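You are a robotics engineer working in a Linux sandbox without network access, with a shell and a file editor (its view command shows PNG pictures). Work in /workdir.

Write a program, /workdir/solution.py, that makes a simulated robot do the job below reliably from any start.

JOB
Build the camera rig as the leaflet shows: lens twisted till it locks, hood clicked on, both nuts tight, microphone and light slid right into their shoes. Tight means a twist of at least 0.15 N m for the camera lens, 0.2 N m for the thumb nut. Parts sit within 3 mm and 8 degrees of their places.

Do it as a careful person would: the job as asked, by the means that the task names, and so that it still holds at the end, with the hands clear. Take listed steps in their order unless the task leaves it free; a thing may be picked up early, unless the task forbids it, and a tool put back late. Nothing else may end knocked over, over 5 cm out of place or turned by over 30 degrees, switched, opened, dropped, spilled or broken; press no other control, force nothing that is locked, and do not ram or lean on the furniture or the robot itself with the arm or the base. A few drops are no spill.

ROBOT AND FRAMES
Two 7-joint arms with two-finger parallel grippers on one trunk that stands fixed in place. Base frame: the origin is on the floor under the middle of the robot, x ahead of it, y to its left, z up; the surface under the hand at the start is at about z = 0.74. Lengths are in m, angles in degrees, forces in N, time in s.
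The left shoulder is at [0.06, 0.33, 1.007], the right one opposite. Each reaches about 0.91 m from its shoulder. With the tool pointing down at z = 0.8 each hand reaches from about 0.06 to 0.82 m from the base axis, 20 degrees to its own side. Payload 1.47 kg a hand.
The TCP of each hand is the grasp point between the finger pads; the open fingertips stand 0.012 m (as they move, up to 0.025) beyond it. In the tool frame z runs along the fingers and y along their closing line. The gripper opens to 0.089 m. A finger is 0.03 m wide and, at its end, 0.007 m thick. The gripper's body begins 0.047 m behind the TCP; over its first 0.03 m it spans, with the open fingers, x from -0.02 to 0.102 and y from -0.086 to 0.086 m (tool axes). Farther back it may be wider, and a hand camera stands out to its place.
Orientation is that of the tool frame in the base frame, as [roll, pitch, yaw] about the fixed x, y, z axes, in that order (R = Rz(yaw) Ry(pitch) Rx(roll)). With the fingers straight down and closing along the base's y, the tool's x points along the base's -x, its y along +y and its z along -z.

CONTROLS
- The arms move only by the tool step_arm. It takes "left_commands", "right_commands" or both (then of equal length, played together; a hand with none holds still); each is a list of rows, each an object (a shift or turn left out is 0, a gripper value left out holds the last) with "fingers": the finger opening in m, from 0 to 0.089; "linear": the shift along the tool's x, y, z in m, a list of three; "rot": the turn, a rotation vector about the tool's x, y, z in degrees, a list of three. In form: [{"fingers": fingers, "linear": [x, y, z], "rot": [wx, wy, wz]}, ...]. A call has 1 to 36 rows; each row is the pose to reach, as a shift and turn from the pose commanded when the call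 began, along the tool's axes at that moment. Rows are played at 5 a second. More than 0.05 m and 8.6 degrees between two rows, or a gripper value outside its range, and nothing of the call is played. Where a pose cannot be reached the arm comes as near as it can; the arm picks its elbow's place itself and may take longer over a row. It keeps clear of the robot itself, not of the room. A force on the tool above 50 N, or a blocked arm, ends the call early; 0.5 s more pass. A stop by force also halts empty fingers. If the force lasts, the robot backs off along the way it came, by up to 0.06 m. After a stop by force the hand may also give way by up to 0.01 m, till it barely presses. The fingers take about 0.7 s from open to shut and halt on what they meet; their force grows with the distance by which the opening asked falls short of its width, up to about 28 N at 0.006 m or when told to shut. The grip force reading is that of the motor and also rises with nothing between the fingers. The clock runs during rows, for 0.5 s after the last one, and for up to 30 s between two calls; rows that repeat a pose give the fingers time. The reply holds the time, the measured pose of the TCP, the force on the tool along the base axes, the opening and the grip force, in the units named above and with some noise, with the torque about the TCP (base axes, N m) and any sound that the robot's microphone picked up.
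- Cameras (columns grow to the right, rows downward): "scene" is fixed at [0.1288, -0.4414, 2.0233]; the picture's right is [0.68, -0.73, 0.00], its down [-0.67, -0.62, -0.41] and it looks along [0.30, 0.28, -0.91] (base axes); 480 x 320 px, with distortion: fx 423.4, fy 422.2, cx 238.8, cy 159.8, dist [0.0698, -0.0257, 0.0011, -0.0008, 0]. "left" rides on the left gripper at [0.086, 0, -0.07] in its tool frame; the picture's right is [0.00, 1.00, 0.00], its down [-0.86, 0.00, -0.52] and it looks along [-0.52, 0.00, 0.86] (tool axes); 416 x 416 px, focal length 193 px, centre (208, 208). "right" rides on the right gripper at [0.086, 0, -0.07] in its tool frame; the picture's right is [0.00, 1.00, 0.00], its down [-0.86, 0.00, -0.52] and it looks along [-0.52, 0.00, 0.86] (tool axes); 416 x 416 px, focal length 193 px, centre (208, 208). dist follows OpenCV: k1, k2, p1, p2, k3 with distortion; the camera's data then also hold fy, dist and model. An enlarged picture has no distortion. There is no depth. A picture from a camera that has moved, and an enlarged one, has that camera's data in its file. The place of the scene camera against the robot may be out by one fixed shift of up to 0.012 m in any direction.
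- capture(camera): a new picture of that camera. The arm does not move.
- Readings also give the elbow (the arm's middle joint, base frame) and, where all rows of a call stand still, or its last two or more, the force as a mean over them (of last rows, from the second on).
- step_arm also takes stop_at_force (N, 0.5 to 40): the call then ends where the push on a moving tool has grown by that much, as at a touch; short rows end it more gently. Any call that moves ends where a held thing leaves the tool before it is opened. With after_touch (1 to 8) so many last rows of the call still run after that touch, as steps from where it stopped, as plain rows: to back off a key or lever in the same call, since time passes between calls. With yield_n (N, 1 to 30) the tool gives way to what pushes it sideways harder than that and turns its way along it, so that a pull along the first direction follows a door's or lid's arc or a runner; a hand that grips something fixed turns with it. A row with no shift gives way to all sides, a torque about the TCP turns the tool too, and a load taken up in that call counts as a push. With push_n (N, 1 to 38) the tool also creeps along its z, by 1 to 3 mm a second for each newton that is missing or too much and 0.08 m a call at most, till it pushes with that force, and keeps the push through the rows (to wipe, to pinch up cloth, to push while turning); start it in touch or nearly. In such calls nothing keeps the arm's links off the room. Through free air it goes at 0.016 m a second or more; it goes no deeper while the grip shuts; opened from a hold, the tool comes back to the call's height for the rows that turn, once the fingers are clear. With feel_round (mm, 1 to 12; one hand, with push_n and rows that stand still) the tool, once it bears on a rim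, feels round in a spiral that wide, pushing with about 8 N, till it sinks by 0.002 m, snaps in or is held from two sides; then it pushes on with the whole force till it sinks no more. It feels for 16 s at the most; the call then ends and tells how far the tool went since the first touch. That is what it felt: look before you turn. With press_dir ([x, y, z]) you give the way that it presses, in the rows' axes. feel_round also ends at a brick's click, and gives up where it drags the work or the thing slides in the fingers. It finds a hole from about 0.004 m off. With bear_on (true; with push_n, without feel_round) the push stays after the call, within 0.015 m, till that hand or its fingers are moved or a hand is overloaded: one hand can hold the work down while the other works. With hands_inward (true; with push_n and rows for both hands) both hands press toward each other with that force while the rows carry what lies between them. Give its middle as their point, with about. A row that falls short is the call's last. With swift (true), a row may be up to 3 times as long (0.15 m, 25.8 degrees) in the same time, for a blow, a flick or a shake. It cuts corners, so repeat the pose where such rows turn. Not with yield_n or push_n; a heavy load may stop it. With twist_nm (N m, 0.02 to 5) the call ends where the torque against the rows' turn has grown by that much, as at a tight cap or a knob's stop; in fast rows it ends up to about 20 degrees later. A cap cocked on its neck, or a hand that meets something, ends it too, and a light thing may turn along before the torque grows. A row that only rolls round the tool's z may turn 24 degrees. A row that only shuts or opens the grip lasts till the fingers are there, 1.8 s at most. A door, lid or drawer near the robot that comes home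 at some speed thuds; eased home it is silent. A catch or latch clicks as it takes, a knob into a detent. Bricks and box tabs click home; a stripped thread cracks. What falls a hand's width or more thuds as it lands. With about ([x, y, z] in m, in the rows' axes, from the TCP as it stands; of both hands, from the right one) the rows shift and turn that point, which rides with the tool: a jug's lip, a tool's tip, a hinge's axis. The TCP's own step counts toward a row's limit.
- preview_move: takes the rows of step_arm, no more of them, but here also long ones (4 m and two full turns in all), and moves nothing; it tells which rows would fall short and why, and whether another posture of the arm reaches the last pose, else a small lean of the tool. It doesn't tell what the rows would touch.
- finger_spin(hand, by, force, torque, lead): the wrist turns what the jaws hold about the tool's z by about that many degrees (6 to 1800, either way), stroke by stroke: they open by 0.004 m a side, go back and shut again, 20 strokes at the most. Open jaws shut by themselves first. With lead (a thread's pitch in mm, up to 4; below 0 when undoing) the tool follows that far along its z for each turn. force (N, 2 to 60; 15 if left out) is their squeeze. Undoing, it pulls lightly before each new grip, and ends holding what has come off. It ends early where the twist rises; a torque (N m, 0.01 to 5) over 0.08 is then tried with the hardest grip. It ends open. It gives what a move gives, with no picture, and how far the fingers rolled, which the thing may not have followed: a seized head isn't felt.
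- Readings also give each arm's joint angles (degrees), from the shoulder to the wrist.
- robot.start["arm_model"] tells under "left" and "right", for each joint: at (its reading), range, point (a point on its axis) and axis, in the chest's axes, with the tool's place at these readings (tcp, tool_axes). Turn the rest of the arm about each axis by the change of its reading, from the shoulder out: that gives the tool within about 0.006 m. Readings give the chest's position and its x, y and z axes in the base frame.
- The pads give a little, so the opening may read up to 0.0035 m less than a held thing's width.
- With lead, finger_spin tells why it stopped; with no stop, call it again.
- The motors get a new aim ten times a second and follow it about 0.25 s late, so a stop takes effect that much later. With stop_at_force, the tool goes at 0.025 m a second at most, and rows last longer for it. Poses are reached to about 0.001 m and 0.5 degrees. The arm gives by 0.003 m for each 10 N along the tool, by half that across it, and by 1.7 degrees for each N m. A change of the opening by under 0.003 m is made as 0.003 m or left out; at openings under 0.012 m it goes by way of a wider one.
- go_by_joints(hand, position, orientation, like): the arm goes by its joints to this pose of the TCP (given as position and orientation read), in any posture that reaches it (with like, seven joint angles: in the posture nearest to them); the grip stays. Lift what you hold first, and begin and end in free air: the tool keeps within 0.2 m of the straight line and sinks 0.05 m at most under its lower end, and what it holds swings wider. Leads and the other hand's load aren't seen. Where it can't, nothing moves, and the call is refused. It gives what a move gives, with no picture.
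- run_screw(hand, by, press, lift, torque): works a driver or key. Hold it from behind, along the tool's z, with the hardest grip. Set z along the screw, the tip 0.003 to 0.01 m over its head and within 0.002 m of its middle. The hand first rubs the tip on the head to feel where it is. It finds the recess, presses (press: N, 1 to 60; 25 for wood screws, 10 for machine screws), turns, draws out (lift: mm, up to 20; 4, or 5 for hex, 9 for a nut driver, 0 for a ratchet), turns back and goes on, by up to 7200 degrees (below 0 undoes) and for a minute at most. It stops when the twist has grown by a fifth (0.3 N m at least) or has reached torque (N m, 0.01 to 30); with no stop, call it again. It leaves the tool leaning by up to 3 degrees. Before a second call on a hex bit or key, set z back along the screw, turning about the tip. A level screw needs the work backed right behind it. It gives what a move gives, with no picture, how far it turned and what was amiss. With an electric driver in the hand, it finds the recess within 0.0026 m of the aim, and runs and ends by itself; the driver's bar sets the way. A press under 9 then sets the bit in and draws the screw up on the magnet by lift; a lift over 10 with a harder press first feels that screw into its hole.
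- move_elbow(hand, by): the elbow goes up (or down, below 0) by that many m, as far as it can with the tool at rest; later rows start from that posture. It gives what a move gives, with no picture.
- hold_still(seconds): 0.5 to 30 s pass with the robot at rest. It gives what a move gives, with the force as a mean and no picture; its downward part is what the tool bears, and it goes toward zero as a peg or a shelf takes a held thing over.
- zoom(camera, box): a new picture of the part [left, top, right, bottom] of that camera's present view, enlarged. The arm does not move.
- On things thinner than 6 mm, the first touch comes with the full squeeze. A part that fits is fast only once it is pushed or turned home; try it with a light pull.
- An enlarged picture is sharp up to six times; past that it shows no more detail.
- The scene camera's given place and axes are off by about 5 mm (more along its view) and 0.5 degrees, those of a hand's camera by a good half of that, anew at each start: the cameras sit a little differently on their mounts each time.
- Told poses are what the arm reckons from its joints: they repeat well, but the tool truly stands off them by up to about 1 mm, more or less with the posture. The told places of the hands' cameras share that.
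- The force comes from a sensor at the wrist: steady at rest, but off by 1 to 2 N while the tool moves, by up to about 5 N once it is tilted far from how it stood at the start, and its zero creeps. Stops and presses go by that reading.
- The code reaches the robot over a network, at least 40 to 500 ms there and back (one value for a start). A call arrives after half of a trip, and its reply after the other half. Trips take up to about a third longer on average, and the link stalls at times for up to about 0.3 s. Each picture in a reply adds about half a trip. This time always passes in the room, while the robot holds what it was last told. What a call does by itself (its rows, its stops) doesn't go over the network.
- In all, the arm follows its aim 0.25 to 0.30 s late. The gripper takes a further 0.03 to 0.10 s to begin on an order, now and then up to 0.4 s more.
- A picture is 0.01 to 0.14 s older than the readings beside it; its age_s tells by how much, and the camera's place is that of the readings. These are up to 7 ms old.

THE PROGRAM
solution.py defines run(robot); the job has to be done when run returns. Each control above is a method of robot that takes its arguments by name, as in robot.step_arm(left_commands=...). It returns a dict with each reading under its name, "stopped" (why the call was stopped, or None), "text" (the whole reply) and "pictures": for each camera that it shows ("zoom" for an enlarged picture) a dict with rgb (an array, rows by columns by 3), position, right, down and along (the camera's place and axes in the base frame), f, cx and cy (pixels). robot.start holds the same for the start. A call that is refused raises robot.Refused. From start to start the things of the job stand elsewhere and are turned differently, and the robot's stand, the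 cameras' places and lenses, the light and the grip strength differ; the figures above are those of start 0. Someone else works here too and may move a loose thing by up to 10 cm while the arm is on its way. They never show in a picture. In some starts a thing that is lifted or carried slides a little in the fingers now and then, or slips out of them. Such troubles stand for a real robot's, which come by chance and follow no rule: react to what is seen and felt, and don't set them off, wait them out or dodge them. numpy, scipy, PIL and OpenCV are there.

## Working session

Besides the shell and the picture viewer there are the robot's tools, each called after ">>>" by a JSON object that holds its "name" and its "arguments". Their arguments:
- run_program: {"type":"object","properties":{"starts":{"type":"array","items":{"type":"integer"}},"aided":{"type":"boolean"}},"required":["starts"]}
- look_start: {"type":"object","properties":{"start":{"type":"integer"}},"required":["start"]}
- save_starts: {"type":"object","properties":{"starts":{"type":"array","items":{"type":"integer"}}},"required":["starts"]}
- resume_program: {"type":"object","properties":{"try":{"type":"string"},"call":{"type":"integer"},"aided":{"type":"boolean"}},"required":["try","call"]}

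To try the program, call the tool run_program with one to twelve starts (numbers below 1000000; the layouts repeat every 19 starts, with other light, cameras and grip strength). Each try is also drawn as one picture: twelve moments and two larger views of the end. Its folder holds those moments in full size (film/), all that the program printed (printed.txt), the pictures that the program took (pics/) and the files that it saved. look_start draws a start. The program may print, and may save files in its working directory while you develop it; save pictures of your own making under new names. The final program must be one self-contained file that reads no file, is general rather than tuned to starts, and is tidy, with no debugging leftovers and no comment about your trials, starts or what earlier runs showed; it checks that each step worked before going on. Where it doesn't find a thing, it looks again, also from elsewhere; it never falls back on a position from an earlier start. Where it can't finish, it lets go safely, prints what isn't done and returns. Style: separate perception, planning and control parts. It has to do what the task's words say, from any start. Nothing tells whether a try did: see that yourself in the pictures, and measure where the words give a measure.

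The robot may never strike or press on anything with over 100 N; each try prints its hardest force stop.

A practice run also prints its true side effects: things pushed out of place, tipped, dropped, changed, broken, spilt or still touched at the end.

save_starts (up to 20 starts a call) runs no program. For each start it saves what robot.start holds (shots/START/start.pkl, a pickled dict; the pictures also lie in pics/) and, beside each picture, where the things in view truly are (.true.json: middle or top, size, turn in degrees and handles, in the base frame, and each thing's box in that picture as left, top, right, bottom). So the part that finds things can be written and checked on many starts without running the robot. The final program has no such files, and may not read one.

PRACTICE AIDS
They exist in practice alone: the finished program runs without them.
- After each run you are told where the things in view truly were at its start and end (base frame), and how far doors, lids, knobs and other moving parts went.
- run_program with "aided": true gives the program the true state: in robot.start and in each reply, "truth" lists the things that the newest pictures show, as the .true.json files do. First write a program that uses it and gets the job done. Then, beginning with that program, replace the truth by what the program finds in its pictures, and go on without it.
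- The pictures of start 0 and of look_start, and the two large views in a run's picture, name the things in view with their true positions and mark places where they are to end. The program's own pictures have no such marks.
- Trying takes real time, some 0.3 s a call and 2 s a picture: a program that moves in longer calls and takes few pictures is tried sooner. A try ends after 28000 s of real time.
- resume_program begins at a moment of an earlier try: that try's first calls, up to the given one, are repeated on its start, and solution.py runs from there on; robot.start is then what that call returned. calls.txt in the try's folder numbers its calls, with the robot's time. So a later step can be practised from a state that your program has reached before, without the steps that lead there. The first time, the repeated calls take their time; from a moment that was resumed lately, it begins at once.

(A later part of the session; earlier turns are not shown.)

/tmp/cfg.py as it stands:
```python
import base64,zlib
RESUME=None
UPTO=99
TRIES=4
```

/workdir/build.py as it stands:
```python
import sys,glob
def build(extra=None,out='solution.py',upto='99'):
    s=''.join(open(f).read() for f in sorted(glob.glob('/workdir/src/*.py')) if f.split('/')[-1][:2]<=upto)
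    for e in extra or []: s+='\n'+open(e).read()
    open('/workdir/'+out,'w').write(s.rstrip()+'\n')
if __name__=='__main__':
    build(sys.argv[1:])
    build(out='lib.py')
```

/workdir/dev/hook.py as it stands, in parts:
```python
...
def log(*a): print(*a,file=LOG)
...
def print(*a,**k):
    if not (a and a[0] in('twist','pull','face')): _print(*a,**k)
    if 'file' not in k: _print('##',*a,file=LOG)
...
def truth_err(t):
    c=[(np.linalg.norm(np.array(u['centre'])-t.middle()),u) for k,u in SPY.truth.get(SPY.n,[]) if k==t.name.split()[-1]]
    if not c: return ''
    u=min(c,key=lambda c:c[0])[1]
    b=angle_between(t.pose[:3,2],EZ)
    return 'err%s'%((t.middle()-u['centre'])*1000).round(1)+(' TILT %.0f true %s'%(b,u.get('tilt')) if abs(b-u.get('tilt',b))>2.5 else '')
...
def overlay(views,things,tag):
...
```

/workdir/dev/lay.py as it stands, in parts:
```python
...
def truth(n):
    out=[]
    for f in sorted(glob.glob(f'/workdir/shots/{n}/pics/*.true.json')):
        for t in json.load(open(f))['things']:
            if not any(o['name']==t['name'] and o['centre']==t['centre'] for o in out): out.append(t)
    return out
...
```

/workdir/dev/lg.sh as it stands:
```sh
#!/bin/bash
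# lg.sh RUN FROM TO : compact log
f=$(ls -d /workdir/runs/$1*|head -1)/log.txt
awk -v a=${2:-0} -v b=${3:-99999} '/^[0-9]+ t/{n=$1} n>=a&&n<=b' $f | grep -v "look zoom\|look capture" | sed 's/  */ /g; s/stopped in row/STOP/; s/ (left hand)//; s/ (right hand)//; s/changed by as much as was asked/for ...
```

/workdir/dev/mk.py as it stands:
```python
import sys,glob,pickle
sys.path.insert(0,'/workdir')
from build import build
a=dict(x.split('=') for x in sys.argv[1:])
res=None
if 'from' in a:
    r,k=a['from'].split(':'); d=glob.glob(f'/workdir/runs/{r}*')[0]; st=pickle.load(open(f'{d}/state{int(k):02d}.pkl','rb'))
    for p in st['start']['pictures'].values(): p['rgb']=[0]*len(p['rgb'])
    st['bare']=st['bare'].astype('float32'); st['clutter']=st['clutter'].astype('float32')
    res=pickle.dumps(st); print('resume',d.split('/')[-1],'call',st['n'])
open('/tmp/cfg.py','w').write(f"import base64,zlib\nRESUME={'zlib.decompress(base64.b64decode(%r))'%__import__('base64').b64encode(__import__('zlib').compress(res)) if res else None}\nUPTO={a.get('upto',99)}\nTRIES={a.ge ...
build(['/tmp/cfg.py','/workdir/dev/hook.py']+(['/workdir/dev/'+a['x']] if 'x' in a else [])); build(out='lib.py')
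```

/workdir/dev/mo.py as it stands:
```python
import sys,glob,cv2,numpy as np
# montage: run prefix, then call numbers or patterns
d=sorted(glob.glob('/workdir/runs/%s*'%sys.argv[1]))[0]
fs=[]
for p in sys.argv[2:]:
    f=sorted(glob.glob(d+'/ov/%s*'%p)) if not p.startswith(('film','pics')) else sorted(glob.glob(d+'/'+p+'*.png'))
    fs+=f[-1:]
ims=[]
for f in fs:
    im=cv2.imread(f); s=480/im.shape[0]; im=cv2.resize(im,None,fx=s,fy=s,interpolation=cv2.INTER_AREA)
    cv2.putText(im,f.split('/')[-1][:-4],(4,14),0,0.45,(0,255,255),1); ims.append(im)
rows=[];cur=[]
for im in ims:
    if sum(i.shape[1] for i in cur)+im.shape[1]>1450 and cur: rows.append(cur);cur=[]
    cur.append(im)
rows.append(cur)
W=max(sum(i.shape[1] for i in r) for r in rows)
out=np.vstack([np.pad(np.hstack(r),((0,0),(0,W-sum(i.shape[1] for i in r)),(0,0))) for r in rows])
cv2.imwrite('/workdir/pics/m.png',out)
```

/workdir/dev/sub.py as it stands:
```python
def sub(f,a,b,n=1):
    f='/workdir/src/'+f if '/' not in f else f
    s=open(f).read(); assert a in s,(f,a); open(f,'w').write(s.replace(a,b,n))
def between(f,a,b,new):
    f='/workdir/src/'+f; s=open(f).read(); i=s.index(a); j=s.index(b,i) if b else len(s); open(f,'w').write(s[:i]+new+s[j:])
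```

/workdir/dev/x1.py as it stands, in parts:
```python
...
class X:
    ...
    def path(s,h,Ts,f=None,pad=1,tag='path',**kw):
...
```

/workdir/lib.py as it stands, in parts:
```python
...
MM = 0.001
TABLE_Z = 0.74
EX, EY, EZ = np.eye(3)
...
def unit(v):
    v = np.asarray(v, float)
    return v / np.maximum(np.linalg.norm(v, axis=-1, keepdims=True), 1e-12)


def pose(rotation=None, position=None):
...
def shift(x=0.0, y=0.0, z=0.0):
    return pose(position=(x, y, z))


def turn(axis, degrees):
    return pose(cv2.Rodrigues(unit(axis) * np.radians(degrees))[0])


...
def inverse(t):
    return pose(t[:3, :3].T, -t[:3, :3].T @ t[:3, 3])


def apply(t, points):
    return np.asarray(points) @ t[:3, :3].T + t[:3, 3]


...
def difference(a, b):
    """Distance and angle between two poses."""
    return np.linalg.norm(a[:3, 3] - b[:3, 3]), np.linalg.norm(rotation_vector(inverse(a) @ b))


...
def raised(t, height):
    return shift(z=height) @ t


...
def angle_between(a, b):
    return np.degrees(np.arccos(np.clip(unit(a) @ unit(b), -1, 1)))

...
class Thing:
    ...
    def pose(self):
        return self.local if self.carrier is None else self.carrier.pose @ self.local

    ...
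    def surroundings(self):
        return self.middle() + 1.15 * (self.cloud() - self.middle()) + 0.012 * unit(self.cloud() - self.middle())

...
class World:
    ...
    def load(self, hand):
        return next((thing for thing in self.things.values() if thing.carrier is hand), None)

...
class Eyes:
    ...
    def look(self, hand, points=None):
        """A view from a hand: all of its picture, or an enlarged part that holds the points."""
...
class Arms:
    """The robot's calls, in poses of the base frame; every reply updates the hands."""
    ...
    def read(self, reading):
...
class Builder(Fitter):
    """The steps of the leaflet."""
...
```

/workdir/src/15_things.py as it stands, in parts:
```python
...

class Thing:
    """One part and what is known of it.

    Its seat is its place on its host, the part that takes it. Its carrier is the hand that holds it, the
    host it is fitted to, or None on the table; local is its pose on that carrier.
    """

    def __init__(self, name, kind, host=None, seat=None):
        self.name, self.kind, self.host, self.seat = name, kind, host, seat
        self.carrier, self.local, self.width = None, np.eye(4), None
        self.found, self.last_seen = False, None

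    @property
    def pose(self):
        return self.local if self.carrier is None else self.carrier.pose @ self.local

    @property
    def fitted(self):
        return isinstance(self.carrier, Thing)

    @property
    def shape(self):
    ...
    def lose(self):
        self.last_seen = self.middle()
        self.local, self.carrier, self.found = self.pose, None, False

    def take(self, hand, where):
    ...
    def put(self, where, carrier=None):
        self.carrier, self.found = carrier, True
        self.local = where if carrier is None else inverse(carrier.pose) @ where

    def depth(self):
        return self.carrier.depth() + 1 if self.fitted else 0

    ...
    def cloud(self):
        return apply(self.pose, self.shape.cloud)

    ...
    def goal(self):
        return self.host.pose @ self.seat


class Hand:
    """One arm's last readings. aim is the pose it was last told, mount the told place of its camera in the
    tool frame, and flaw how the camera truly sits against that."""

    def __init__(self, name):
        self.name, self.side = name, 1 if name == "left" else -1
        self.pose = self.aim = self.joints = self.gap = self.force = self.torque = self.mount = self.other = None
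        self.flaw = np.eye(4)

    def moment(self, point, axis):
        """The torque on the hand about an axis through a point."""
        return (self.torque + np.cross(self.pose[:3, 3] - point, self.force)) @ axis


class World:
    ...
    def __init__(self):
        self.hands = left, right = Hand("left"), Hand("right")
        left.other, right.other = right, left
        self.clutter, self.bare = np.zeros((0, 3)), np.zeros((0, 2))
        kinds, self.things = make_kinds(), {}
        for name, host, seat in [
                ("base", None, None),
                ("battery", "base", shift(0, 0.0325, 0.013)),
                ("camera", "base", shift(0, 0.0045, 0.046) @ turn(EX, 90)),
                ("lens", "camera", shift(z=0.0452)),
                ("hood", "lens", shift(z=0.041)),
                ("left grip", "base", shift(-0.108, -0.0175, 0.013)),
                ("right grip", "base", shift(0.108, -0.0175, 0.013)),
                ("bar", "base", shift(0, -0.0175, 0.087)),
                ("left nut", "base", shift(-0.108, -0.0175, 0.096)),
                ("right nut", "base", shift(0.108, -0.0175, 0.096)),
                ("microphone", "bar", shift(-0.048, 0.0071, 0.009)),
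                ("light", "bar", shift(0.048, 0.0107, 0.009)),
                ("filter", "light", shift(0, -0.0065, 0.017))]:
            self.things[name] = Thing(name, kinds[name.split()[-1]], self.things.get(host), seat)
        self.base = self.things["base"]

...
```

```bash
cd /workdir && cat > dev/x4.py <<'E'
_touch=Arms.touch
def tch(self,hand,target,force,*a,**k):
    r=_touch(self,hand,target,force,*a,**k)
    if sys._getframe(1).f_code.co_name=='slide_in':
        W=SPY.W; t=W.load(hand)
        if t:
            v=B[0].eyes.look(hand.other,t.surroundings()); 
            tr={k:u for k,u in SPY.truth[SPY.n]}
            log('    TRUE',truth_err(t),{k:(u['centre'],u['yaw'],u.get('tilt')) for k,u in tr.items() if k in(t.name,'bar')},'hand',hand.pose[:3,3]*1000,hand.torque)
            v2=B[0].eyes.look(hand,t.surroundings())
            overlay([v,v2],[],'slide')
    return r
Arms.touch=tch
B=[]
_i=Builder.__init__
def ini(self,r): _i(self,r); B.append(self)
Builder.__init__=ini
E
python3 dev/mk.py from=039_start13:12 upto=13 tries=1 x=x4.py
```

```text
resume 039_start13 call 485
```

>>> {"name": "resume_program", "arguments": {"try": "039_start13", "call": 485, "aided": true}}

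```text
start 13: the program ran to its end; ended at 1050 s after 41 calls; force stops 0; side effects: none; picture: runs/040_start13/film.png
truly, at the start (base frame, m): rig base middle [0.668, -0.11, 0.793], turned -90.0 degrees; video camera middle [0.442, -0.019, 0.765], turned -91.0 degrees; battery pack middle [0.766, -0.238, 0.765], turned 104.0 degrees; top bar middle [0.791, -0.048, 0.762], turned -87.0 degrees; wooden grip middle [0.714, 0.129, 0.777], turned 78.0 degrees; wooden grip middle [0.566, 0.019, 0.777], turned -65.0 degrees; shotgun microphone middle [0.488, 0.081, 0.758], turned -75.0 degrees; video light middle [0.561, -0.282, 0.77], turned -52.0 degrees; amber filter middle [0.726, -0.358, 0.774], turned -79.0 degrees; camera lens middle [0.532, -0.12, 0.764], turned 50.0 degrees; lens hood middle [0.438, -0.212, 0.751], turned 11.0 degrees; thumb nut middle [0.656, 0.057, 0.747], turned -2.0 degrees; thumb nut middle [0.597, 0.134, 0.747], turned 96.0 degrees; large sail middle [0.505, -0.458, 0.784], turned -90.0 degrees; large sail middle [0.505, -0.513, 0.784], turned -90.0 degrees
truly, at the end (base frame, m): rig base middle [0.67, -0.11, 0.793], turned -91.0 degrees; video camera middle [0.65, -0.109, 0.787], turned -91.0 degrees; battery pack middle [0.703, -0.11, 0.778], turned -91.0 degrees; top bar middle [0.653, -0.11, 0.835], turned -92.0 degrees; wooden grip middle [0.656, -0.001, 0.79], turned 80.0 degrees; wooden grip middle [0.65, -0.217, 0.79], turned -97.0 degrees; shotgun microphone middle [0.662, -0.062, 0.854], turned -91.0 degrees; video light middle [0.662, -0.158, 0.866], turned -91.0 degrees; amber filter middle [0.726, -0.358, 0.774], turned -79.0 degrees; camera lens middle [0.565, -0.043, 0.766], turned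 -166.0 degrees; lens hood middle [0.503, -0.144, 0.751], turned -93.0 degrees; thumb nut middle [0.527, -0.051, 0.752], turned 106.0 degrees; thumb nut middle [0.652, -0.015, 0.848], turned 99.0 degrees; bar rest middle [0.791, -0.048, 0.747], turned -87.0 degrees; filter block middle [0.725, -0.358, 0.749], turned -79.0 degrees; rig leaflet middle [0.949, -0.125, 0.873], turned -89.0 degrees
real 116 cpu 21
```

```bash
cd /workdir && W=260 dev/lg.sh 040 500 600 | grep -v "travel\|low way\|preview"
```

```text
501 t1016 post_watch>enter>glide l [608.8 -4.5 993.9] F[ 1.4 0.6 -0.4] g87.9 
 locate_rig base moved 1.1 mm 0.2 deg [0.56] err[1.8 0.9 1.5]
 locate_held light moved 0.5 mm 0.2 deg [0.75] err[0.8 0.1 0.4]
504 t1022 cpu5.6 slide_in>lined_up>glide r [ 640.2 -156.8 902. ] F[ 0.2 -0.3 -0.6] g69.9 
505 t1025 lined_up>tch>touch {'saf': 4} r [ 640.5 -156.8 877.3] F[ 0.4 0.3 -0.4] g69.9 
 locate_rig base moved 0.3 mm 0.1 deg [0.59] err[1.7 0.6 1.6]
 locate_held light moved 2.6 mm 2.0 deg [0.8] err[0.5 0.2 0.6]
508 t1032 cpu5.7 slide_in>lined_up>settle r [ 640.4 -157. 879.7] F[ 0.4 0.3 -0.9] g69.9 
509 t1033 slide_in>lined_up>settle r [ 640.4 -156.9 879.3] F[ 0.5 0.3 -0.7] g69.9 
510 t1034 slide_in>lined_up>settle r [ 640.1 -156. 880.1] F[ 0.5 0.3 -0.9] g69.9 
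511 t1035 slide_in>settle r [ 641.5 -156.6 878.9] F[ 0.6 0.4 -0.8] g69.9 
512 t1036 slide_in>settle r [ 641. -156.9 879.3] F[ 0.4 0.1 -0.5] g69.9 
513 t1037 slide_in>settle r [ 640.7 -156.8 878.3] F[ 0.5 0.3 -0.7] g69.9 
514 t1038 slide_in>tch>touch {'saf': 2} r [ 641. -156.8 874.7] F[0.5 0. 0.4] g69.9 STOP 4: force 
 TRUE err[0.4 0.1 0.6] {'bar': ([0.653, -0.11, 0.835], -91.0, 0), 'light': ([0.64, -0.157, 0.866], -92.0, 2)} hand [ 641. -156.8 874.7] [-0.07 0.07 -0.03]
517 t1040 slide_in>nudge r [ 641. -156.6 874.7] F[0.51 0.05 0.05] g69.9 
518 t1044 slide_in>tch>touch {'saf': 5} r [ 665.2 -157.3 874.8] F[-0.5 0. -0.1] g69.9 STOP 15: force 
 TRUE err[0.6 0.6 0.7] {'bar': ([0.653, -0.11, 0.835], -91.0, 0), 'light': ([0.664, -0.158, 0.866], -91.0, 2)} hand [ 665.2 -157.3 874.8] [-0.07 0.12 -0.03]
521 t1046 slide_in>shove>nudge r [ 665.2 -157.1 874.7] F[-5.27 0.36 1.58] g69.9 
522 t1047 slide_in>relax>nudge r [ 663.8 -157.5 875. ] F[ 0.31 0.37 -1.81] g69.9 
523 t1048 slide_in>let_go>set_fingers r [ 664.2 -157.6 875.5] F[ 0.39 0.25 -0.65] g79.3 
524 t1050 let_go>back_off>glide r [ 663.2 -158.2 935.5] F[ 0.4 0.2 -0.2] g79.3 
 locate_rig base moved 0.5 mm 0.1 deg [0.63] err[1.8 1. 1.3]
 misplacement light moved 0.0 mm 0.0 deg [np.float64(0.71), np.float64(0.1), np.float64(0.2)] err[1.3 0.9 0. ]
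STATE 13 call 526
## real 116 cpu 21
```

```bash
cd /workdir && for r in 039_start2 039_start3 039_start12; do echo == $r; W=330 dev/lg.sh $r | grep "screw_on\|slide_home\|STATE 9\|STATE 10\|STATE 11\|##" | awk '/STATE 9/{p=1} /STATE 11/{p=0} p' | grep -v "lined_up" | head -32; done
```

```text
== 039_start2
STATE 9 call 367
## left nut: it slipped
415 t786 screw_on>slide_home>touch {'saf': 4} l [589.9 80.6 871.3] F[ 3.6 -2.8 -4. ] g25.2 STOP 3: force 
416 t814 screw_on>spin finger_spin {'by': 900, 'torque': 0.35, 'lead': 1.15} l [584.2 85.5 876.6] F[-1.23 0.55 0.48] g14.0 the grip shut on nothing ['fingers rolled: 270.0', 'strokes: 2']
417 t815 screw_on>settle l [587.6 85. 876.7] F[-7.3 7.1 3.8] g14.0 
418 t816 screw_on>settle l [590. 82.4 876.5] F[-7.6 9. 3.5] g14.0 
419 t817 screw_on>settle l [589.9 82. 876.5] F[-7.4 9.6 3.7] g14.0 
420 t838 screw_on>spin finger_spin {'by': 900, 'torque': 0.35, 'lead': 1.15} l [598.8 84.5 875. ] F[-0.31 0.01 0.45] g0.0 the grip shut on nothing ['fingers rolled: 270.0', 'strokes: 2']
421 t839 screw_on>settle l [589.8 80.3 875.3] F[-0.3 -0.2 0.2] g0.0 
422 t840 screw_on>settle l [589.8 80.1 875.3] F[-0.2 -0.3 0.2] g0.0 
423 t842 screw_on>spin finger_spin {'by': 900, 'torque': 0.35, 'lead': 1.15} l [589.8 80.1 875.3] F[-0.24 -0.16 0.18] g0.0 the jaws are shut, and hold nothing ['fingers rolled: 0.0', 'strokes: 0']
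424 t843 screw_on>settle l [589.8 80.1 875.3] F[-0.2 -0.1 0.1] g0.0 
425 t846 screw_on>spin finger_spin {'by': 900, 'torque': 0.35, 'lead': 1.15} l [589.8 80.1 875.3] F[-0.24 -0.15 0.18] g0.0 the jaws are shut, and hold nothing ['fingers rolled: 0.0', 'strokes: 0']
426 t846 screw_on>settle l [590.6 79.5 875.3] F[-0.3 -0.4 0. ] g0.0 
427 t848 screw_on>settle l [589.7 80.1 875.2] F[-0.4 -0.3 0.2] g0.0 
428 t850 screw_on>spin finger_spin {'by': 900, 'torque': 0.35, 'lead': 1.15} l [589.7 80.1 875.2] F[-0.37 -0.3 0.3 ] g0.0 the jaws are shut, and hold nothing ['fingers rolled: 0.0', 'strokes: 0']
429 t851 screw_on>settle l [589.7 80.1 875.2] F[-0.4 -0.3 0.3] g0.0 
430 t853 screw_on>spin finger_spin {'by': 900, 'torque': 0.35, 'lead': 1.15} l [589.7 80.1 875.2] F[-0.37 -0.29 0.32] g0.0 the jaws are shut, and hold nothing ['fingers rolled: 0.0', 'strokes: 0']
431 t854 screw_on>settle l [590.1 78.6 875.1] F[-0.4 -0.4 0.4] g0.0 
432 t855 screw_on>settle l [589.7 80.1 875.3] F[-0.5 -0.1 0.2] g0.0 
## left nut: the left nut did not come tight
## left nut: the left nut is not where it was
## left nut: there is no place to set the left nut down
## GAVE UP the left nut could not be dealt with
## real 1456 cpu 152
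== 039_start3
STATE 9 call 333
359 t666 screw_on>slide_home>touch {'saf': 4} r [619.8 4.1 871.8] F[ 3.8 -0.1 -3.7] g24.8 STOP 3: force 
360 t725 screw_on>spin finger_spin {'by': 900, 'torque': 0.35, 'lead': 1.15} r [619.8 4. 873.4] F[ 0.69 -0.49 0.06] g38.5 ['fingers rolled: 900.0', 'strokes: 6']
361 t726 screw_on>settle r [619.8 4. 873.4] F[ 0.6 -0.5 0. ] g38.5 
362 t785 screw_on>spin finger_spin {'by': 900, 'torque': 0.35, 'lead': 1.15} r [619.9 4.5 870.3] F[ 0.66 -0.32 -0.05] g38.5 ['fingers rolled: 900.0', 'strokes: 6']
363 t786 screw_on>settle r [619.9 4.6 870.3] F[ 0.6 -0.3 -0.1] g38.5 
364 t829 screw_on>spin finger_spin {'by': 900, 'torque': 0.35, 'lead': 1.15} r [620.9 5. 869.3] F[ 0.96 -0.43 0.31] g38.5 the twist at the wrist rose to the torque asked for ['fingers rolled: 413.0', 'strokes: 5']
365 t831 screw_on>back_off>glide r [620. 6.5 929.8] F[ 0.7 -0.4 0.1] g38.5 
STATE 10 call 367
393 t881 screw_on>slide_home>touch {'saf': 4} r [ 621.6 -211.6 871.8] F[ 0.9 -0.7 0.6] g26.3 STOP 4: force 
394 t933 screw_on>spin finger_spin {'by': 900, 'torque': 0.35, 'lead': 1.15} r [ 621.9 -211.5 869.3] F[ 0.92 -0.86 -0.21] g40.0 ['fingers rolled: 900.0', 'strokes: 6']
395 t934 screw_on>settle r [ 620.3 -211.4 869.4] F[ 0.9 -0.7 0.2] g40.0 
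396 t935 screw_on>settle r [ 620.2 -212.6 869.4] F[ 1. -0.6 0.2] g40.0 
397 t936 screw_on>settle r [ 620.3 -212.5 869.3] F[ 1. -0.8 0.2] g40.0 
398 t996 screw_on>spin finger_spin {'by': 900, 'torque': 0.35, 'lead': 1.15} r [ 621.6 -211.5 865.8] F[ 0.63 -0.7 -0.01] g38.1 ['fingers rolled: 900.0', 'strokes: 6']
399 t997 screw_on>settle r [ 620. -211.2 865.9] F[ 0.9 -0.9 0.3] g38.5 
400 t998 screw_on>settle r [ 620. -212.2 865.9] F[ 0.8 -0.8 0.2] g38.5 
401 t1040 screw_on>spin finger_spin {'by': 900, 'torque': 0.35, 'lead': 1.15} r [ 621. -211.6 864.4] F[ 1.02 -0.43 0.2 ] g38.5 the twist at the wrist rose to the torque asked for ['fingers rolled: 374.0', 'strokes: 5']
402 t1042 screw_on>back_off>glide r [ 621.8 -210.3 924.7] F[ 0.8 -0.6 -0.1] g38.5 
== 039_start12
STATE 9 call 353
378 t732 screw_on>slide_home>touch {'saf': 4} l [553.4 94.2 871.1] F[-0.4 0.5 0.4] g26.7 STOP 4: force 
379 t793 screw_on>spin finger_spin {'by': 900, 'torque': 0.35, 'lead': 1.15} l [553. 94.5 868.6] F[-0.46 0.13 -0.7 ] g40.9 ['fingers rolled: 900.0', 'strokes: 7']
380 t794 screw_on>settle l [553. 94.5 868.7] F[-0.5 0. -0.5] g40.9 
381 t855 screw_on>spin finger_spin {'by': 900, 'torque': 0.35, 'lead': 1.15} l [553.1 93.8 866.6] F[-0.25 0.38 -0.7 ] g40.3 ['fingers rolled: 900.0', 'strokes: 7']
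382 t856 screw_on>settle l [552.9 94.9 866.7] F[ 0. 0.4 -0.7] g40.3 
383 t893 screw_on>spin finger_spin {'by': 900, 'torque': 0.35, 'lead': 1.15} l [553.3 94.4 865.8] F[-0.09 0.28 -0.39] g38.3 the twist at the wrist rose to the torque asked for ['fingers rolled: 400.0', 'strokes: 5']
384 t895 screw_on>back_off>glide l [554.8 93. 926.2] F[-0.3 0.2 -0.6] g38.3 
STATE 10 call 386
411 t942 screw_on>slide_home>touch {'saf': 4} l [ 582.2 -120.2 874.7] F[-0.4 1. -0.9] g24.8 STOP 4: force 
412 t950 screw_on>slide_home>press {'push_n': 8, 'feel_round': 3} l [ 576.9 -120.3 872.1] F[-0.69 0.97 6.71] g24.8 STOP 5: it sank and bears again, or is held from two sides ['the left tool went since the first touch: [-0.0048, -0.0008, -0.0002]']
413 t952 slide_home>relax>nudge l [ 578.7 -119.2 876.3] F[-0.56 -0.14 -0.96] g24.8 
414 t953 screw_on>slide_home>touch {'saf': 4} l [ 579. -119.6 875.9] F[-0.2 0.1 0.1] g24.8 STOP 3: force 
415 t962 screw_on>slide_home>press {'push_n': 8, 'feel_round': 3} l [ 576.7 -120.1 872. ] F[-0.61 0.57 6.86] g24.8 STOP 5: it sank and bears again, or is held from two sides ['the left tool went since the first touch: [-0.0027, -0.0004, -0.0038]']
416 t963 slide_home>relax>nudge l [ 576.7 -120.1 874.9] F[ 0.02 -0.22 -1.42] g24.8 
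417 t964 screw_on>slide_home>touch {'saf': 4} l [ 576.9 -120.6 872. ] F[-0.5 0.2 0. ] g24.8 STOP 3: force 
418 t1026 screw_on>spin finger_spin {'by': 900, 'torque': 0.35, 'lead': 1.15} l [ 576.4 -119.7 868.9] F[-0.31 0.03 -0.4 ] g38.3 ['fingers rolled: 900.0', 'strokes: 7']
419 t1027 screw_on>settle l [ 581.3 -119.5 868.9] F[-0.4 0.3 -0.3] g38.3 
420 t1089 screw_on>spin finger_spin {'by': 900, 'torque': 0.35, 'lead': 1.15} l [ 577.3 -120.4 866.3] F[-0.27 0.44 -0.74] g38.3 ['fingers rolled: 900.0', 'strokes: 7']
421 t1090 screw_on>settle l [ 580.4 -119.1 866.5] F[-0.3 0.3 -0.4] g38.3 
422 t1091 screw_on>settle l [ 580.2 -119.2 866.5] F[-0.3 0.4 -0.4] g38.3 
423 t1092 screw_on>settle l [ 581.5 -120. 866.3] F[-0.4 0. -0.4] g38.3 
424 t1130 screw_on>spin finger_spin {'by': 900, 'torque': 0.35, 'lead': 1.15} l [ 576.7 -119.9 864.3] F[-0.32 0.15 -0.48] g38.3 the twist at the wrist rose to the torque asked for ['fingers rolled: 404.0', 'strokes: 5']
425 t1132 screw_on>back_off>glide l [ 576.2 -118.8 924.7] F[-0.4 0.2 -0.7] g38.3 
```

```bash
cd /workdir && W=200 dev/lg.sh 039_start12 387 428 | grep -v "travel\|preview\|screw_on>s[pe]"; W=200 dev/lg.sh 039_start2 392 416 | grep -v "travel\|preview\|screw_on>s[pe]"; python3 dev/mo.py 039_start12 407 
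```

```text
390 t907 pick>enter>glide l [605.7 205.8 853.3] F[-0.7 0. -0.4] g45.2 
 locate right nut moved 1.6 mm 0.0 deg [0.95] err[-0.5 -1.1 0.1]
392 t909 bring>pick>glide l [605.5 207. 808.4] F[-0.2 0.2 -0.1] g45.2 
 locate right nut moved 0.4 mm 0.0 deg [0.96] err[-0.4 -1. 0.4]
394 t912 pick>close_in>touch {'saf': 6} l [605.7 207.1 769.1] F[-0.3 0.3 -0.3] g45.2 
395 t913 pick>grip>set_fingers l [605.7 207.2 768.9] F[-0.3 0.31 -0.13] g26.7 
396 t915 bring>pick>glide l [605.7 206.7 799.4] F[-0.1 0. -1.1] g26.7 
 locate_held right nut moved 0.7 mm 0.1 deg [0.99] err[ 0.5 -0.9 0.8]
 low way [799, 899, 901, 904, 904] turn 7
399 t921 lined_up>carry>glide l [ 579.1 -119.5 903.5] F[-0.33 0.06 -0.87] g24.8 
401 t927 post_watch>enter>glide r [399.1 -97.7 936.1] F[-1.2 0.5 -0.1] g88.1 
 locate_rig base moved 1.2 mm 0.3 deg [0.82] err[ 0. -0.5 0.6]
 locate_held right nut moved 0.9 mm 0.5 deg [0.95] err[-0.4 -0.1 -0.6]
404 t932 cpu4.0 screw_on>lined_up>glide l [ 581.4 -120.6 904.4] F[-0.3 0. -0.8] g24.8 
405 t935 screw_on>lined_up>touch {'saf': 4} l [ 581.1 -121. 879.4] F[-0.4 0.2 -0.6] g24.8 
 locate_rig base moved 0.3 mm 0.0 deg [0.83] err[-0. -0.2 0.6]
 locate_held right nut moved 0.1 mm 0.1 deg [0.94] err[-0.8 0. -0.7]
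408 t938 cpu2.4 screw_on>lined_up>settle l [ 581. -121.2 879.6] F[-0.4 0.1 -0.5] g24.8 
409 t940 screw_on>lined_up>settle l [ 581.7 -120.1 879.7] F[-0.2 0.3 -0.5] g24.8 
410 t940 screw_on>lined_up>settle l [ 581.3 -120.6 879.8] F[-0.4 0. -0.6] g24.8 
411 t942 screw_on>slide_home>touch {'saf': 4} l [ 582.2 -120.2 874.7] F[-0.4 1. -0.9] g24.8 STOP 4: force 
412 t950 screw_on>slide_home>press {'push_n': 8, 'feel_round': 3} l [ 576.9 -120.3 872.1] F[-0.69 0.97 6.71] g24.8 STOP 5: it sank and bears again, or is held from two sides ['the left tool went since
413 t952 slide_home>relax>nudge l [ 578.7 -119.2 876.3] F[-0.56 -0.14 -0.96] g24.8 
414 t953 screw_on>slide_home>touch {'saf': 4} l [ 579. -119.6 875.9] F[-0.2 0.1 0.1] g24.8 STOP 3: force 
415 t962 screw_on>slide_home>press {'push_n': 8, 'feel_round': 3} l [ 576.7 -120.1 872. ] F[-0.61 0.57 6.86] g24.8 STOP 5: it sank and bears again, or is held from two sides ['the left tool went since
416 t963 slide_home>relax>nudge l [ 576.7 -120.1 874.9] F[ 0.02 -0.22 -1.42] g24.8 
417 t964 screw_on>slide_home>touch {'saf': 4} l [ 576.9 -120.6 872. ] F[-0.5 0.2 0. ] g24.8 STOP 3: force 
425 t1132 screw_on>back_off>glide l [ 576.2 -118.8 924.7] F[-0.4 0.2 -0.7] g38.3 
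 locate_rig base moved 2.6 mm 1.1 deg [0.83] err[-0.2 -0.6 0.6]
 misplacement right nut moved 0.1 mm 0.0 deg [np.float64(0.89), np.float64(0.3), np.float64(0.5)] err[-0.5 -0.9 -0.5]
STATE 11 call 427
 plan microphone [('right', 'tilt 0', 'tcp', array([ 0. , -6. , 39.11]), 'gap 44'), ('right', 'tilt 0', 'tcp', array([ 0. , -6. , 39.11]), 'gap 35')] False
 truly left nut [([0.545, 0.172, 0.747], -100.0, 0), ([0.6, 0.153, 0.747], -100.0, 0)]
 find left nut 0.89 (array([545.07, 172.36, 739.55]), 0, np.float64(1.0))
 plan left nut [('left', 'tilt 0', 'tcp', array([ 0. , 0. , 28.27]), 'gap 45'), ('left', 'tilt 0', 'tcp', array([ 0. , 0. , 28.27]), 'gap 36')] False
396 t755 pick>enter>glide l [545.5 172. 852.9] F[ 0.1 -0.2 0.2] g45.2 
 locate left nut moved 0.3 mm 0.0 deg [0.97] err[-0.2 0.3 -0.4]
398 t757 bring>pick>glide l [545. 172.4 808.1] F[-0.2 0. 0.2] g45.2 
 locate left nut moved 0.3 mm 0.0 deg [0.92] err[-0.2 0.2 -0.7]
400 t760 pick>close_in>touch {'saf': 6} l [545.1 172.3 768. ] F[-0.2 -0.2 0.4] g45.2 
401 t761 pick>grip>set_fingers l [545.1 172.4 767.9] F[-0.35 -0.13 0.35] g25.2 
402 t763 bring>pick>glide l [544.9 171.8 797.6] F[-0.2 0. 0.1] g25.2 
 locate_held left nut moved 0.9 mm 0.5 deg [0.97] err[ 0.1 0.1 -1.3]
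 low way [798, 798, 891, 984, 904] turn 1
405 t768 lined_up>carry>glide l [590.4 80.6 904.3] F[-0.2 -0.1 -0.1] g25.2 
407 t772 post_watch>enter>glide r [521.9 -38.8 999.9] F[-0.1 0. 0.2] g87.6 
 locate_rig base moved 0.6 mm 0.1 deg [0.78] err[-0.8 0.5 -0.3]
 locate_held left nut moved 0.4 mm 0.0 deg [0.97] err[-0.8 0.3 -0.9]
410 t777 cpu3.6 screw_on>lined_up>glide l [590.2 80.7 904.1] F[0. 0. 0.3] g25.2 
411 t779 screw_on>lined_up>touch {'saf': 4} l [590.1 80.9 878.7] F[-0.3 0. 0.3] g25.2 
 locate_rig base moved 0.3 mm 0.1 deg [0.81] err[-1. 0.4 -0.1]
 locate_held left nut moved 0.2 mm 0.3 deg [0.92] err[-0.8 0.8 -1.1]
414 t785 cpu4.1 screw_on>lined_up>settle l [590. 81. 878.6] F[0. 0.1 0.2] g25.2 
415 t786 screw_on>slide_home>touch {'saf': 4} l [589.9 80.6 871.3] F[ 3.6 -2.8 -4. ] g25.2 STOP 3: force 
```

```bash
cd /workdir && for f in runs/03[4-9]*/log.txt; do python3 - <<E
import re
L=open('$f').read().split('\n')
tg=None
for i,l in enumerate(L):
    m=re.match(r'(\d+) t(\d+) (cpu\S+ )?(\S+) (.*?)[lr] \[(.*?)\]',l)
    if m and 'grip>set_fingers' in l: tg=(int(m[2]),m[6],m[4])
    if 'left the tool' in l or 'slipped out' in l:
        nxt=[x.strip()[:150] for x in L[i:i+70] if 'truly' in x or x.startswith('## ') ][:2]
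        print('$f'[5:-8],m and (m[1],int(m[2])-tg[0],m[4],m[6]),'grip at',tg[1],'\n     ',nxt)
E
done | sed 's/  */ /g'
```

```text
035_start2 ('79', 8, 'enter>travel>swing', ' 533. -102.4 1000.9') grip at 476.8 -160.3 789.7 
 ['## battery: the left arm did not get to its pose (stopped (left hand): the held thing left the tool; the commanded pose is now the measured one)']
035_start2 None grip at 476.8 -160.3 789.7 
 ['## battery: the left arm did not get to its pose (stopped (left hand): the held thing left the tool; the commanded pose is now the measured one)']
035_start2 ('227', 71, 'twist_on>lined_up>glide', '499.5 -28.4 892.2') grip at 402.6 -20. 773.6 
 ['## lens: the left hand did not get to its pose (stopped in row 8 (left hand): the held thing left the tool; the commanded pose is now the measured one', '## lens: the lens was not found']
035_start2 None grip at 402.6 -20. 773.6 
 ['## lens: the left hand did not get to its pose (stopped in row 8 (left hand): the held thing left the tool; the commanded pose is now the measured one', '## lens: the lens was not found']
037_start7 ('59', 5, 'lined_up>carry>glide', ' 603.6 -120.8 845.6') grip at 522.3 -117.1 788.9 
 ['## battery: it slipped']
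038_start5 ('101', 17, 'lined_up>carry>glide', ' 698.4 -124.8 925.2') grip at 395.6 -10. 850.5 
 ['## camera: it slipped', '## camera: there is no place to set the camera down']
038_start7 ('56', 1, 'bring>pick>glide', ' 522. -116.7 818.7') grip at 522.6 -117.3 788.7 
 ['## battery: it slipped']
039_start11 ('59', 5, 'lined_up>carry>glide', ' 752. -353.6 844.3') grip at 773.9 -422.2 791. 
 ['## battery: it slipped', 'truly battery [([0.745, -0.384, 0.751], 10.0, 90), ([0.745, -0.384, 0.751], 10.0, 90)]']
039_start11 ('454', 2, 'bring>pick>glide', '626.2 12.5 800.3') grip at 625.9 13. 770.2 
 ['## right nut: it slipped', 'truly right nut [([0.667, -0.112, 0.843], -137.0, 0), ([0.628, 0.011, 0.747], 78.0, 0)]']
039_start12 ('59', 4, 'lined_up>carry>glide', ' 460.5 -259.3 864.3') grip at 446.5 -283.6 785. 
 ['## battery: it slipped', 'truly battery [([0.493, -0.298, 0.751], -173.0, 90), ([0.493, -0.298, 0.751], -173.0, 90)]']
039_start2 ('75', 1, 'bring>pick>glide', ' 477.4 -160.1 819.5') grip at 477.2 -160.6 789.1 
 ['## battery: it slipped', 'truly battery [([0.477, -0.163, 0.765], 2.0, 0), ([0.477, -0.163, 0.765], 2.0, 0)]']
039_start2 ('380', 3, 'lined_up>carry>glide', '554.8 152.5 849.3') grip at 542.7 177.5 767.6 
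 ['## left nut: it slipped', 'truly left nut [([0.545, 0.172, 0.747], -100.0, 0), ([0.6, 0.153, 0.747], -100.0, 0)]']
039_start4 ('453', 4, 'lined_up>carry>glide', ' 617. -333.2 930.4') grip at 617.9 -333.2 815.4 
 ['## filter: it slipped', 'truly filter [([0.617, -0.333, 0.774], -88.0, 5), ([0.617, -0.333, 0.774], -88.0, 5)]']
039_start6 ('350', 6, 'set_down>carry>glide', '466.9 -90.7 817.1') grip at 419.5 -97.2 776. 
 ['## lens: it slipped', '## GAVE UP the lens could not be dealt with']
```

```bash
cd /workdir && grep -h "" runs/03[4-9]*/printed.txt | grep -v "^real\|^lost \[\]" | cut -c1-90 | sort | uniq -c | sort -rn | head -40; grep -l "does not show where" runs/*/printed.txt; grep "STALE" runs/039*/log.txt | awk '{print $1,$3,$4}' | sort | uniq -c | sort -rn | head -5;  grep -h "STALE" runs/03[4-9]*/log.txt | grep -v "in hand" | awk '{gsub(/[\[\]]/," "); print}' | python3 -c "
import sys,re
for l in sys.stdin:
    v=[float(x) for x in re.findall(r'-?\d+\.\d*',l)][:3]
    if len(v)==3 and (v[0]**2+v[1]**2)**.5>20 and abs(v[2])<3: print(' '.join(l.split()))
"
```

```text
     32 lens: the camera can't be held still
     10 microphone: the microphone did not go into its shoe
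      8 GAVE UP the lens could not be dealt with
      5 battery: it slipped
      4 filter: the fingers did not close on the filter as expected
      4 bar: there is no place to set the bar down
      4 Traceback (most recent call last):
      4 AttributeError: 'Thing' object has no attribute 'aim'
      4   File "solution.py", line 2456, in run
      4   File "solution.py", line 2293, in attempt
      4   File "solution.py", line 2199, in twist_on
      4   File "solution.py", line 2000, in let_go
      4   File "solution.py", line 1769, in set_fingers
      4   File "<frozen runpy>", line 88, in _run_code
      4   File "<frozen runpy>", line 203, in _run_module_as_main
      4     ~~~~~~~~~~~~~~~~~~~~~^^^^^^^^^^^^^^^
      4     ~~~~~~~~~~~^^^^^^^^^^^^^^^^^
      4     ~~~~~~~~~^^^^^^^^^^^^
      4     self.play(hand, [hand.aim], gap)
      4     self.let_go(lens, lens.host)
      4     self.arms.set_fingers(hand, opening)
      4     return step(thing)
      4     b.attempt(step,thing)
      4                      ^^^^^^^^
      3 lens: there is no way to bring the lens to its place
      3 lens: the lens was not found
      3 lens: the lens did not go into its place
      3 lens: the left hand did not get to its pose (it fell short)
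      3 camera: there is no place to set the camera down
      2 light: the light was not found
      2 left nut: the left nut is not where it was
      2 ['stopped', 'text', 'left hand would fall short', 'truth', 'pictures'] left hand would fal
      2 GAVE UP the microphone could not be dealt with
      1 twist 0.42830841999730157
      1 twist 0.4081156461769877
      1 twist 0.40457803856435226
      1 twist 0.39507776561033436
      1 twist 0.28888966967693414
runs/037_start13/printed.txt
      1 runs/039_start9/log.txt: light in
      1 runs/039_start8/log.txt: lens [35.49
      1 runs/039_start4/log.txt: right grip
      1 runs/039_start2/log.txt: left nut
      1 runs/039_start2/log.txt: left grip
STALE right nut 28.22 -44.05 0.4 tilt 0
STALE camera 46.23 -22.76 0.09 tilt 0
STALE left nut 44.54 -38.96 0.31 tilt 0
STALE right nut 57.1 -23.17 0.69 tilt 0
STALE lens 35.49 42.7 -1.78 tilt 0
```

```bash
cd /workdir && cat runs/037_start13/printed.txt | head; grep -n -B6 -A3 "does not show where" runs/037_start13/log.txt | cut -c1-200 | head -30; grep -h -A4 "STALE \(right nut\|camera\|lens\|left nut\) .*tilt 0" runs/03[4-9]*/log.txt | grep -A4 "28.22\|46.23\|44.54\|57.1 \|35.49" | cut -c1-170
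```

```text
lost []
lens: the left hand did not get to its pose (it fell short)
lens: the left hand did not get to its pose (it fell short)
lens: the left hand did not get to its pose (it fell short)
bar: there is no place to set the bar down
bar: there is no place to set the bar down
bar: there is no place to set the bar down
bar: there is no place to set the bar down
filter: the fingers did not close on the filter as expected
filter: the fingers did not close on the filter as expected
569-421 t794 enter>travel>swing go_by_joints   r [ 646.1 -175.8  999.3] F[ 0.8  0.1 -0.5] g3.1  
570-422 t796 post_watch>enter>glide    r [ 646.1 -176.1  967.7] F[ 1.3  0.3 -0.3] g3.1  
571-423 t796 sight>views_of>look zoom    
572-       STALE filter in hand [-2.92  6.41  3.31] tilt 47
573-424 t796 sight>views_of>look zoom    
574-       locate_rig base moved 0.8 mm 0.1 deg [0.45] err[2.9 1.2 0.9]
575:## lens: the base does not show where it was
576-425 t801 cpu1.5 recover>rise>glide    l [ 576.5 -106.  1000.4] F[ 0.6  0.5 -1. ] g53.3  
577-426 t802 recover>rise>glide    r [ 646.2 -176.4  999.8] F[ 1.4  0.1 -0.1] g3.1  
578-## GAVE UP the lens could not be dealt with
       STALE right nut  [ 28.22 -44.05   0.4 ] tilt 0
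       locate_held lens moved 1.8 mm 0.6 deg [0.95] err[-0.6 -1.2  1.1]
       low way [803, 803, 809, 815, 795] turn 159
       preview left hand would fall short: row 3, 4, 5, 6, 7 (row 3: joint 7 at its end (1 is at the shoulder); short by 0.016 m and 20.0 degrees; another posture of
       low way [803, 803, 809, 815, 795] turn 159
--
       STALE camera  [ 46.23 -22.76   0.09] tilt 0
       locate camera moved 2.0 mm 180.0 deg [0.2, 0.21] err[ 46.2 -22.8   0.1]
## camera: the camera is not where it was
80 t161 recover>withdraw>set_fingers    l [520.1 -36.  858.7] F[ 0.21 -0.29  0.3 ] g88.0  
81 t164 withdraw>back_off>glide    l [520.2 -35.9 918.2] F[ 0.  -0.6  0.1] g88.0  
--
       STALE left nut  [ 44.54 -38.96   0.31] tilt 0
       locate left nut moved 0.0 mm 0.0 deg [0.01] err[ 44.5 -39.    0.3]
## left nut: the left nut is not where it was
323 t710 recover>withdraw>set_fingers    r [527.5 133.9 808.7] F[ 0.54 -0.56 -0.55] g54.4  
324 t712 withdraw>back_off>glide    r [527.7 134.  869.2] F[ 0.5 -0.6 -0.9] g54.4  
--
       STALE right nut  [ 57.1  -23.17   0.69] tilt 0
       locate right nut moved 0.0 mm 0.0 deg [0.15] err[ 57.1 -23.2   0.7]
## right nut: the right nut is not where it was
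127 t240 recover>withdraw>set_fingers    l [655.7  57.2 809.4] F[ 0.09  0.23 -0.03] g54.3  
128 t241 withdraw>back_off>glide    l [655.6  57.1 869.4] F[ 0.1 -0.1 -0.1] g54.3  
--
       STALE left nut  [-10.1  -73.1   94.57] tilt 0
       locate left nut moved 0.0 mm 0.0 deg [0.18] err[-10.1 -73.1  94.6]
## left nut: the left nut is not where it was
--
       STALE lens  [35.49 42.7  -1.78] tilt 0
       locate lens moved 0.0 mm 0.0 deg [0.05] err[35.5 42.7 -1.8]
## lens: the lens is not where it was
128 t224 recover>withdraw>set_fingers    l [ 436.7 -167.4  832.7] F[0.93 0.28 1.58] g81.6  
129 t226 withdraw>back_off>glide    l [ 399.2 -189.2  875.1] F[1.  0.5 1.2] g81.6  
```

```bash
cd /workdir && cp -r src dev/src_039 && cat dev/sub.py && cat > /tmp/e.py <<'E'
import sys; sys.path.insert(0,'/workdir/dev')
from sub import sub, between
# ---- things
f='src/15_things.py'
between(f,'class Thing:','    @property\n    def pose','''class Thing:
    """One part and what is known of it.

    Its seat is its place on its host, the part that takes it; entry leads from there to where it first enters
    the host. Its carrier is the hand that holds it, the host it has entered, or None if it lies loose; local
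    is its pose on that carrier. It is done once its joint has been finished and checked.
    """

    def __init__(self, name, kind, host=None, seat=None, entry=None):
        self.name, self.kind, self.host, self.seat, self.entry = name, kind, host, seat, entry
        self.carrier, self.local, self.width = None, np.eye(4), None
        self.found, self.done, self.last_seen = False, False, None

''')
sub(f,'''        self.local, self.carrier, self.found = self.pose, None, False
''','''        self.local, self.carrier, self.found, self.done = self.pose, None, False, False
''')
sub(f,'''    def depth(self):''','''    def ground(self):
        """Keeps a loose thing from being reckoned lower than the table."""
        self.put(raised(self.pose, max(TABLE_Z - self.cloud()[:, 2].min(), 0) * (not self.kind.holder)))

    def depth(self):''')
sub(f,'''        return self.host.pose @ self.seat
''','''        return self.host.pose @ self.seat

    def misfit(self):
        """How far it is from its seat: along its way in, across that, and in degrees."""
        offset, outward = inverse(self.goal()) @ self.pose, unit(self.entry)
        gap = apply(offset, self.kind.middle) - self.kind.middle
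        angle = angle_between(offset[:3, 2], EZ) if self.kind.round else min(
            difference(offset, twin)[1] for twin in self.kind.twins)
        return gap @ outward, np.linalg.norm(np.cross(gap, outward)), angle

    def has_entered(self):
        return np.all(np.less(self.misfit(), (np.linalg.norm(self.entry), 3 * MM, 8)))

    def is_home(self):
        return np.all(np.less(self.misfit(), (2 * MM, 2.5 * MM, 6)))
''')
between(f,'        for name, host, seat in [','        self.base = self.things','''        for name, host, seat, entry in [
                ("base", None, None, 0),
                ("battery", "base", shift(0, 0.0325, 0.013), 7 * EZ),
                ("camera", "base", shift(0, 0.0045, 0.046) @ turn(EX, 90), 7 * EY),
                ("lens", "camera", shift(z=0.0452), 4 * EZ),
                ("hood", "lens", shift(z=0.041), 5 * EZ),
                ("left grip", "base", shift(-0.108, -0.0175, 0.013), 90 * EZ),
                ("right grip", "base", shift(0.108, -0.0175, 0.013), 90 * EZ),
                ("bar", "base", shift(0, -0.0175, 0.087), 18 * EZ),
                ("left nut", "base", shift(-0.108, -0.0175, 0.096), 9 * EZ),
                ("right nut", "base", shift(0.108, -0.0175, 0.096), 9 * EZ),
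                ("microphone", "bar", shift(-0.048, 0.0071, 0.009), -17 * EY),
                ("light", "bar", shift(0.048, 0.0107, 0.009), -17 * EY),
                ("filter", "light", shift(0, -0.0065, 0.017), 30 * EZ)]:
            self.things[name] = Thing(name, kinds[name.split()[-1]], self.things.get(host), seat, entry * MM)
''')
E
python3 /tmp/e.py; python3 - <<'E'
import re,glob
# single-view jumps of locate_held
n=0
for f in sorted(glob.glob('/workdir/runs/03[89]*/log.txt')):
    L=open(f).read().split('\n')
    for i,l in enumerate(L):
        m=re.match(r'\s+locate_held (.*) moved (\S+) mm (\S+) deg (.*)',l)
        if m:
            n+=1
            if float(m[2])>2.5 or float(m[3])>3: print(f[14:-8],'single' if 'inspect_held' in L[i-1]+L[i-2] else 'double',' '.join(l.split()))
print(n)
E
```

```text
def sub(f,a,b,n=1):
    f='/workdir/src/'+f if '/' not in f else f
    s=open(f).read(); assert a in s,(f,a); open(f,'w').write(s.replace(a,b,n))
def between(f,a,b,new):
    f='/workdir/src/'+f; s=open(f).read(); i=s.index(a); j=s.index(b,i) if b else len(s); open(f,'w').write(s[:i]+new+s[j:])
038_start1 double locate_held battery moved 2.6 mm 2.2 deg [0.87] err[1.5 1.1 0.3]
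038_start7 single locate_held camera moved 4.0 mm 10.1 deg [0.74] err[-1.1 -1.6 -0.9]
038_start7 double locate_held camera moved 1.4 mm 9.9 deg [0.7] err[ 0.6 -0.7 -1.2]
038_start7 double locate_held microphone moved 8.2 mm 1.6 deg [0.86] err[ 0.8 0.1 -1.4]
038_start7 single locate_held microphone moved 2.8 mm 0.3 deg [0.94] err[ 1. 0.4 -0.9]
038_start8 double locate_held camera moved 2.7 mm 0.2 deg [0.82] err[0.2 1. 0.7]
038_start8 single locate_held camera moved 3.8 mm 0.0 deg [0.79] err[ 1. -0.6 -0.9]
039_start10 single locate_held camera moved 2.4 mm 10.1 deg [0.71] err[-1.8 -1.7 -0.7]
039_start10 double locate_held camera moved 1.0 mm 9.6 deg [0.67] err[-1. -0.6 -1.4]
039_start12 single locate_held battery moved 3.5 mm 3.8 deg [1.0] err[ 0.2 -0.5 -0.1] TILT 47 true 133
039_start12 single locate_held camera moved 4.0 mm 0.9 deg [0.88] err[ 0.8 -0.8 0.2]
039_start12 double locate_held filter moved 11.9 mm 0.9 deg [0.92] err[ 0.9 -0.2 0.4]
039_start13 single locate_held left grip moved 2.7 mm 0.4 deg [0.93] err[0.1 0.1 1. ]
039_start13 single locate_held right nut moved 2.6 mm 1.5 deg [0.96] err[1.8 0. 1.9]
039_start13 single locate_held light moved 3.7 mm 12.8 deg [0.82] err[-5.2 2. -4.2] TILT 13 true 1
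039_start14 single locate_held light moved 2.9 mm 4.0 deg [0.95] err[ 3.5 -1.3 -2.7] TILT 4 true 1
039_start14 double locate_held light moved 3.5 mm 4.2 deg [0.65] err[0.3 0.9 0.1]
039_start14 double locate_held filter moved 2.9 mm 0.4 deg [0.94] err[ 0.7 -1.9 -0.2]
039_start15 single locate_held battery moved 3.2 mm 1.3 deg [0.99] err[-0.4 -1.5 -1. ]
039_start15 double locate_held battery moved 5.2 mm 1.9 deg [0.92] err[-0.2 -0.3 -1.4]
039_start15 single locate_held camera moved 2.8 mm 10.8 deg [0.7] err[-2.2 -1.5 -1. ]
039_start15 double locate_held camera moved 1.2 mm 10.7 deg [0.71] err[-1. -0.2 -1.6]
039_start2 double locate_held camera moved 4.3 mm 4.3 deg [0.77] err[-0.9 -0.7 -1.1]
039_start3 single locate_held camera moved 0.9 mm 6.0 deg [0.69] err[-1.7 0. 0.2]
039_start3 double locate_held camera moved 1.5 mm 6.4 deg [0.67] err[ 0.2 -0.1 -1. ]
039_start4 single locate_held right grip moved 13.4 mm 0.4 deg [0.84] err[-0. -0.8 -2.6]
039_start8 double locate_held camera moved 2.6 mm 0.3 deg [0.82] err[-0. 1.1 0. ]
039_start8 single locate_held camera moved 3.6 mm 0.1 deg [0.75] err[ 1.8 -0.1 -0.6]
595Traceback (most recent call last):
  File "/tmp/e.py", line 5, in <module>
    between(f,'class Thing:','    @property\n    def pose','''class Thing:
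    ~~~~~~~^^^^^^^^^^^^^^^^^^^^^^^^^^^^^^^^^^^^^^^^^^^^^^^^^^^^^^^^^^^^^^^
        """One part and what is known of it.
        ^^^^^^^^^^^^^^^^^^^^^^^^^^^^^^^^^^^^
    ...<10 lines>...
    
    
    ''')
    ^^^^
  File "/workdir/dev/sub.py", line 5, in between
    f='/workdir/src/'+f; s=open(f).read(); i=s.index(a); j=s.index(b,i) if b else len(s); open(f,'w').write(s[:i]+new+s[j:])
                           ~~~~^^^
FileNotFoundError: [Errno 2] No such file or directory: '/workdir/src/src/15_things.py'
```

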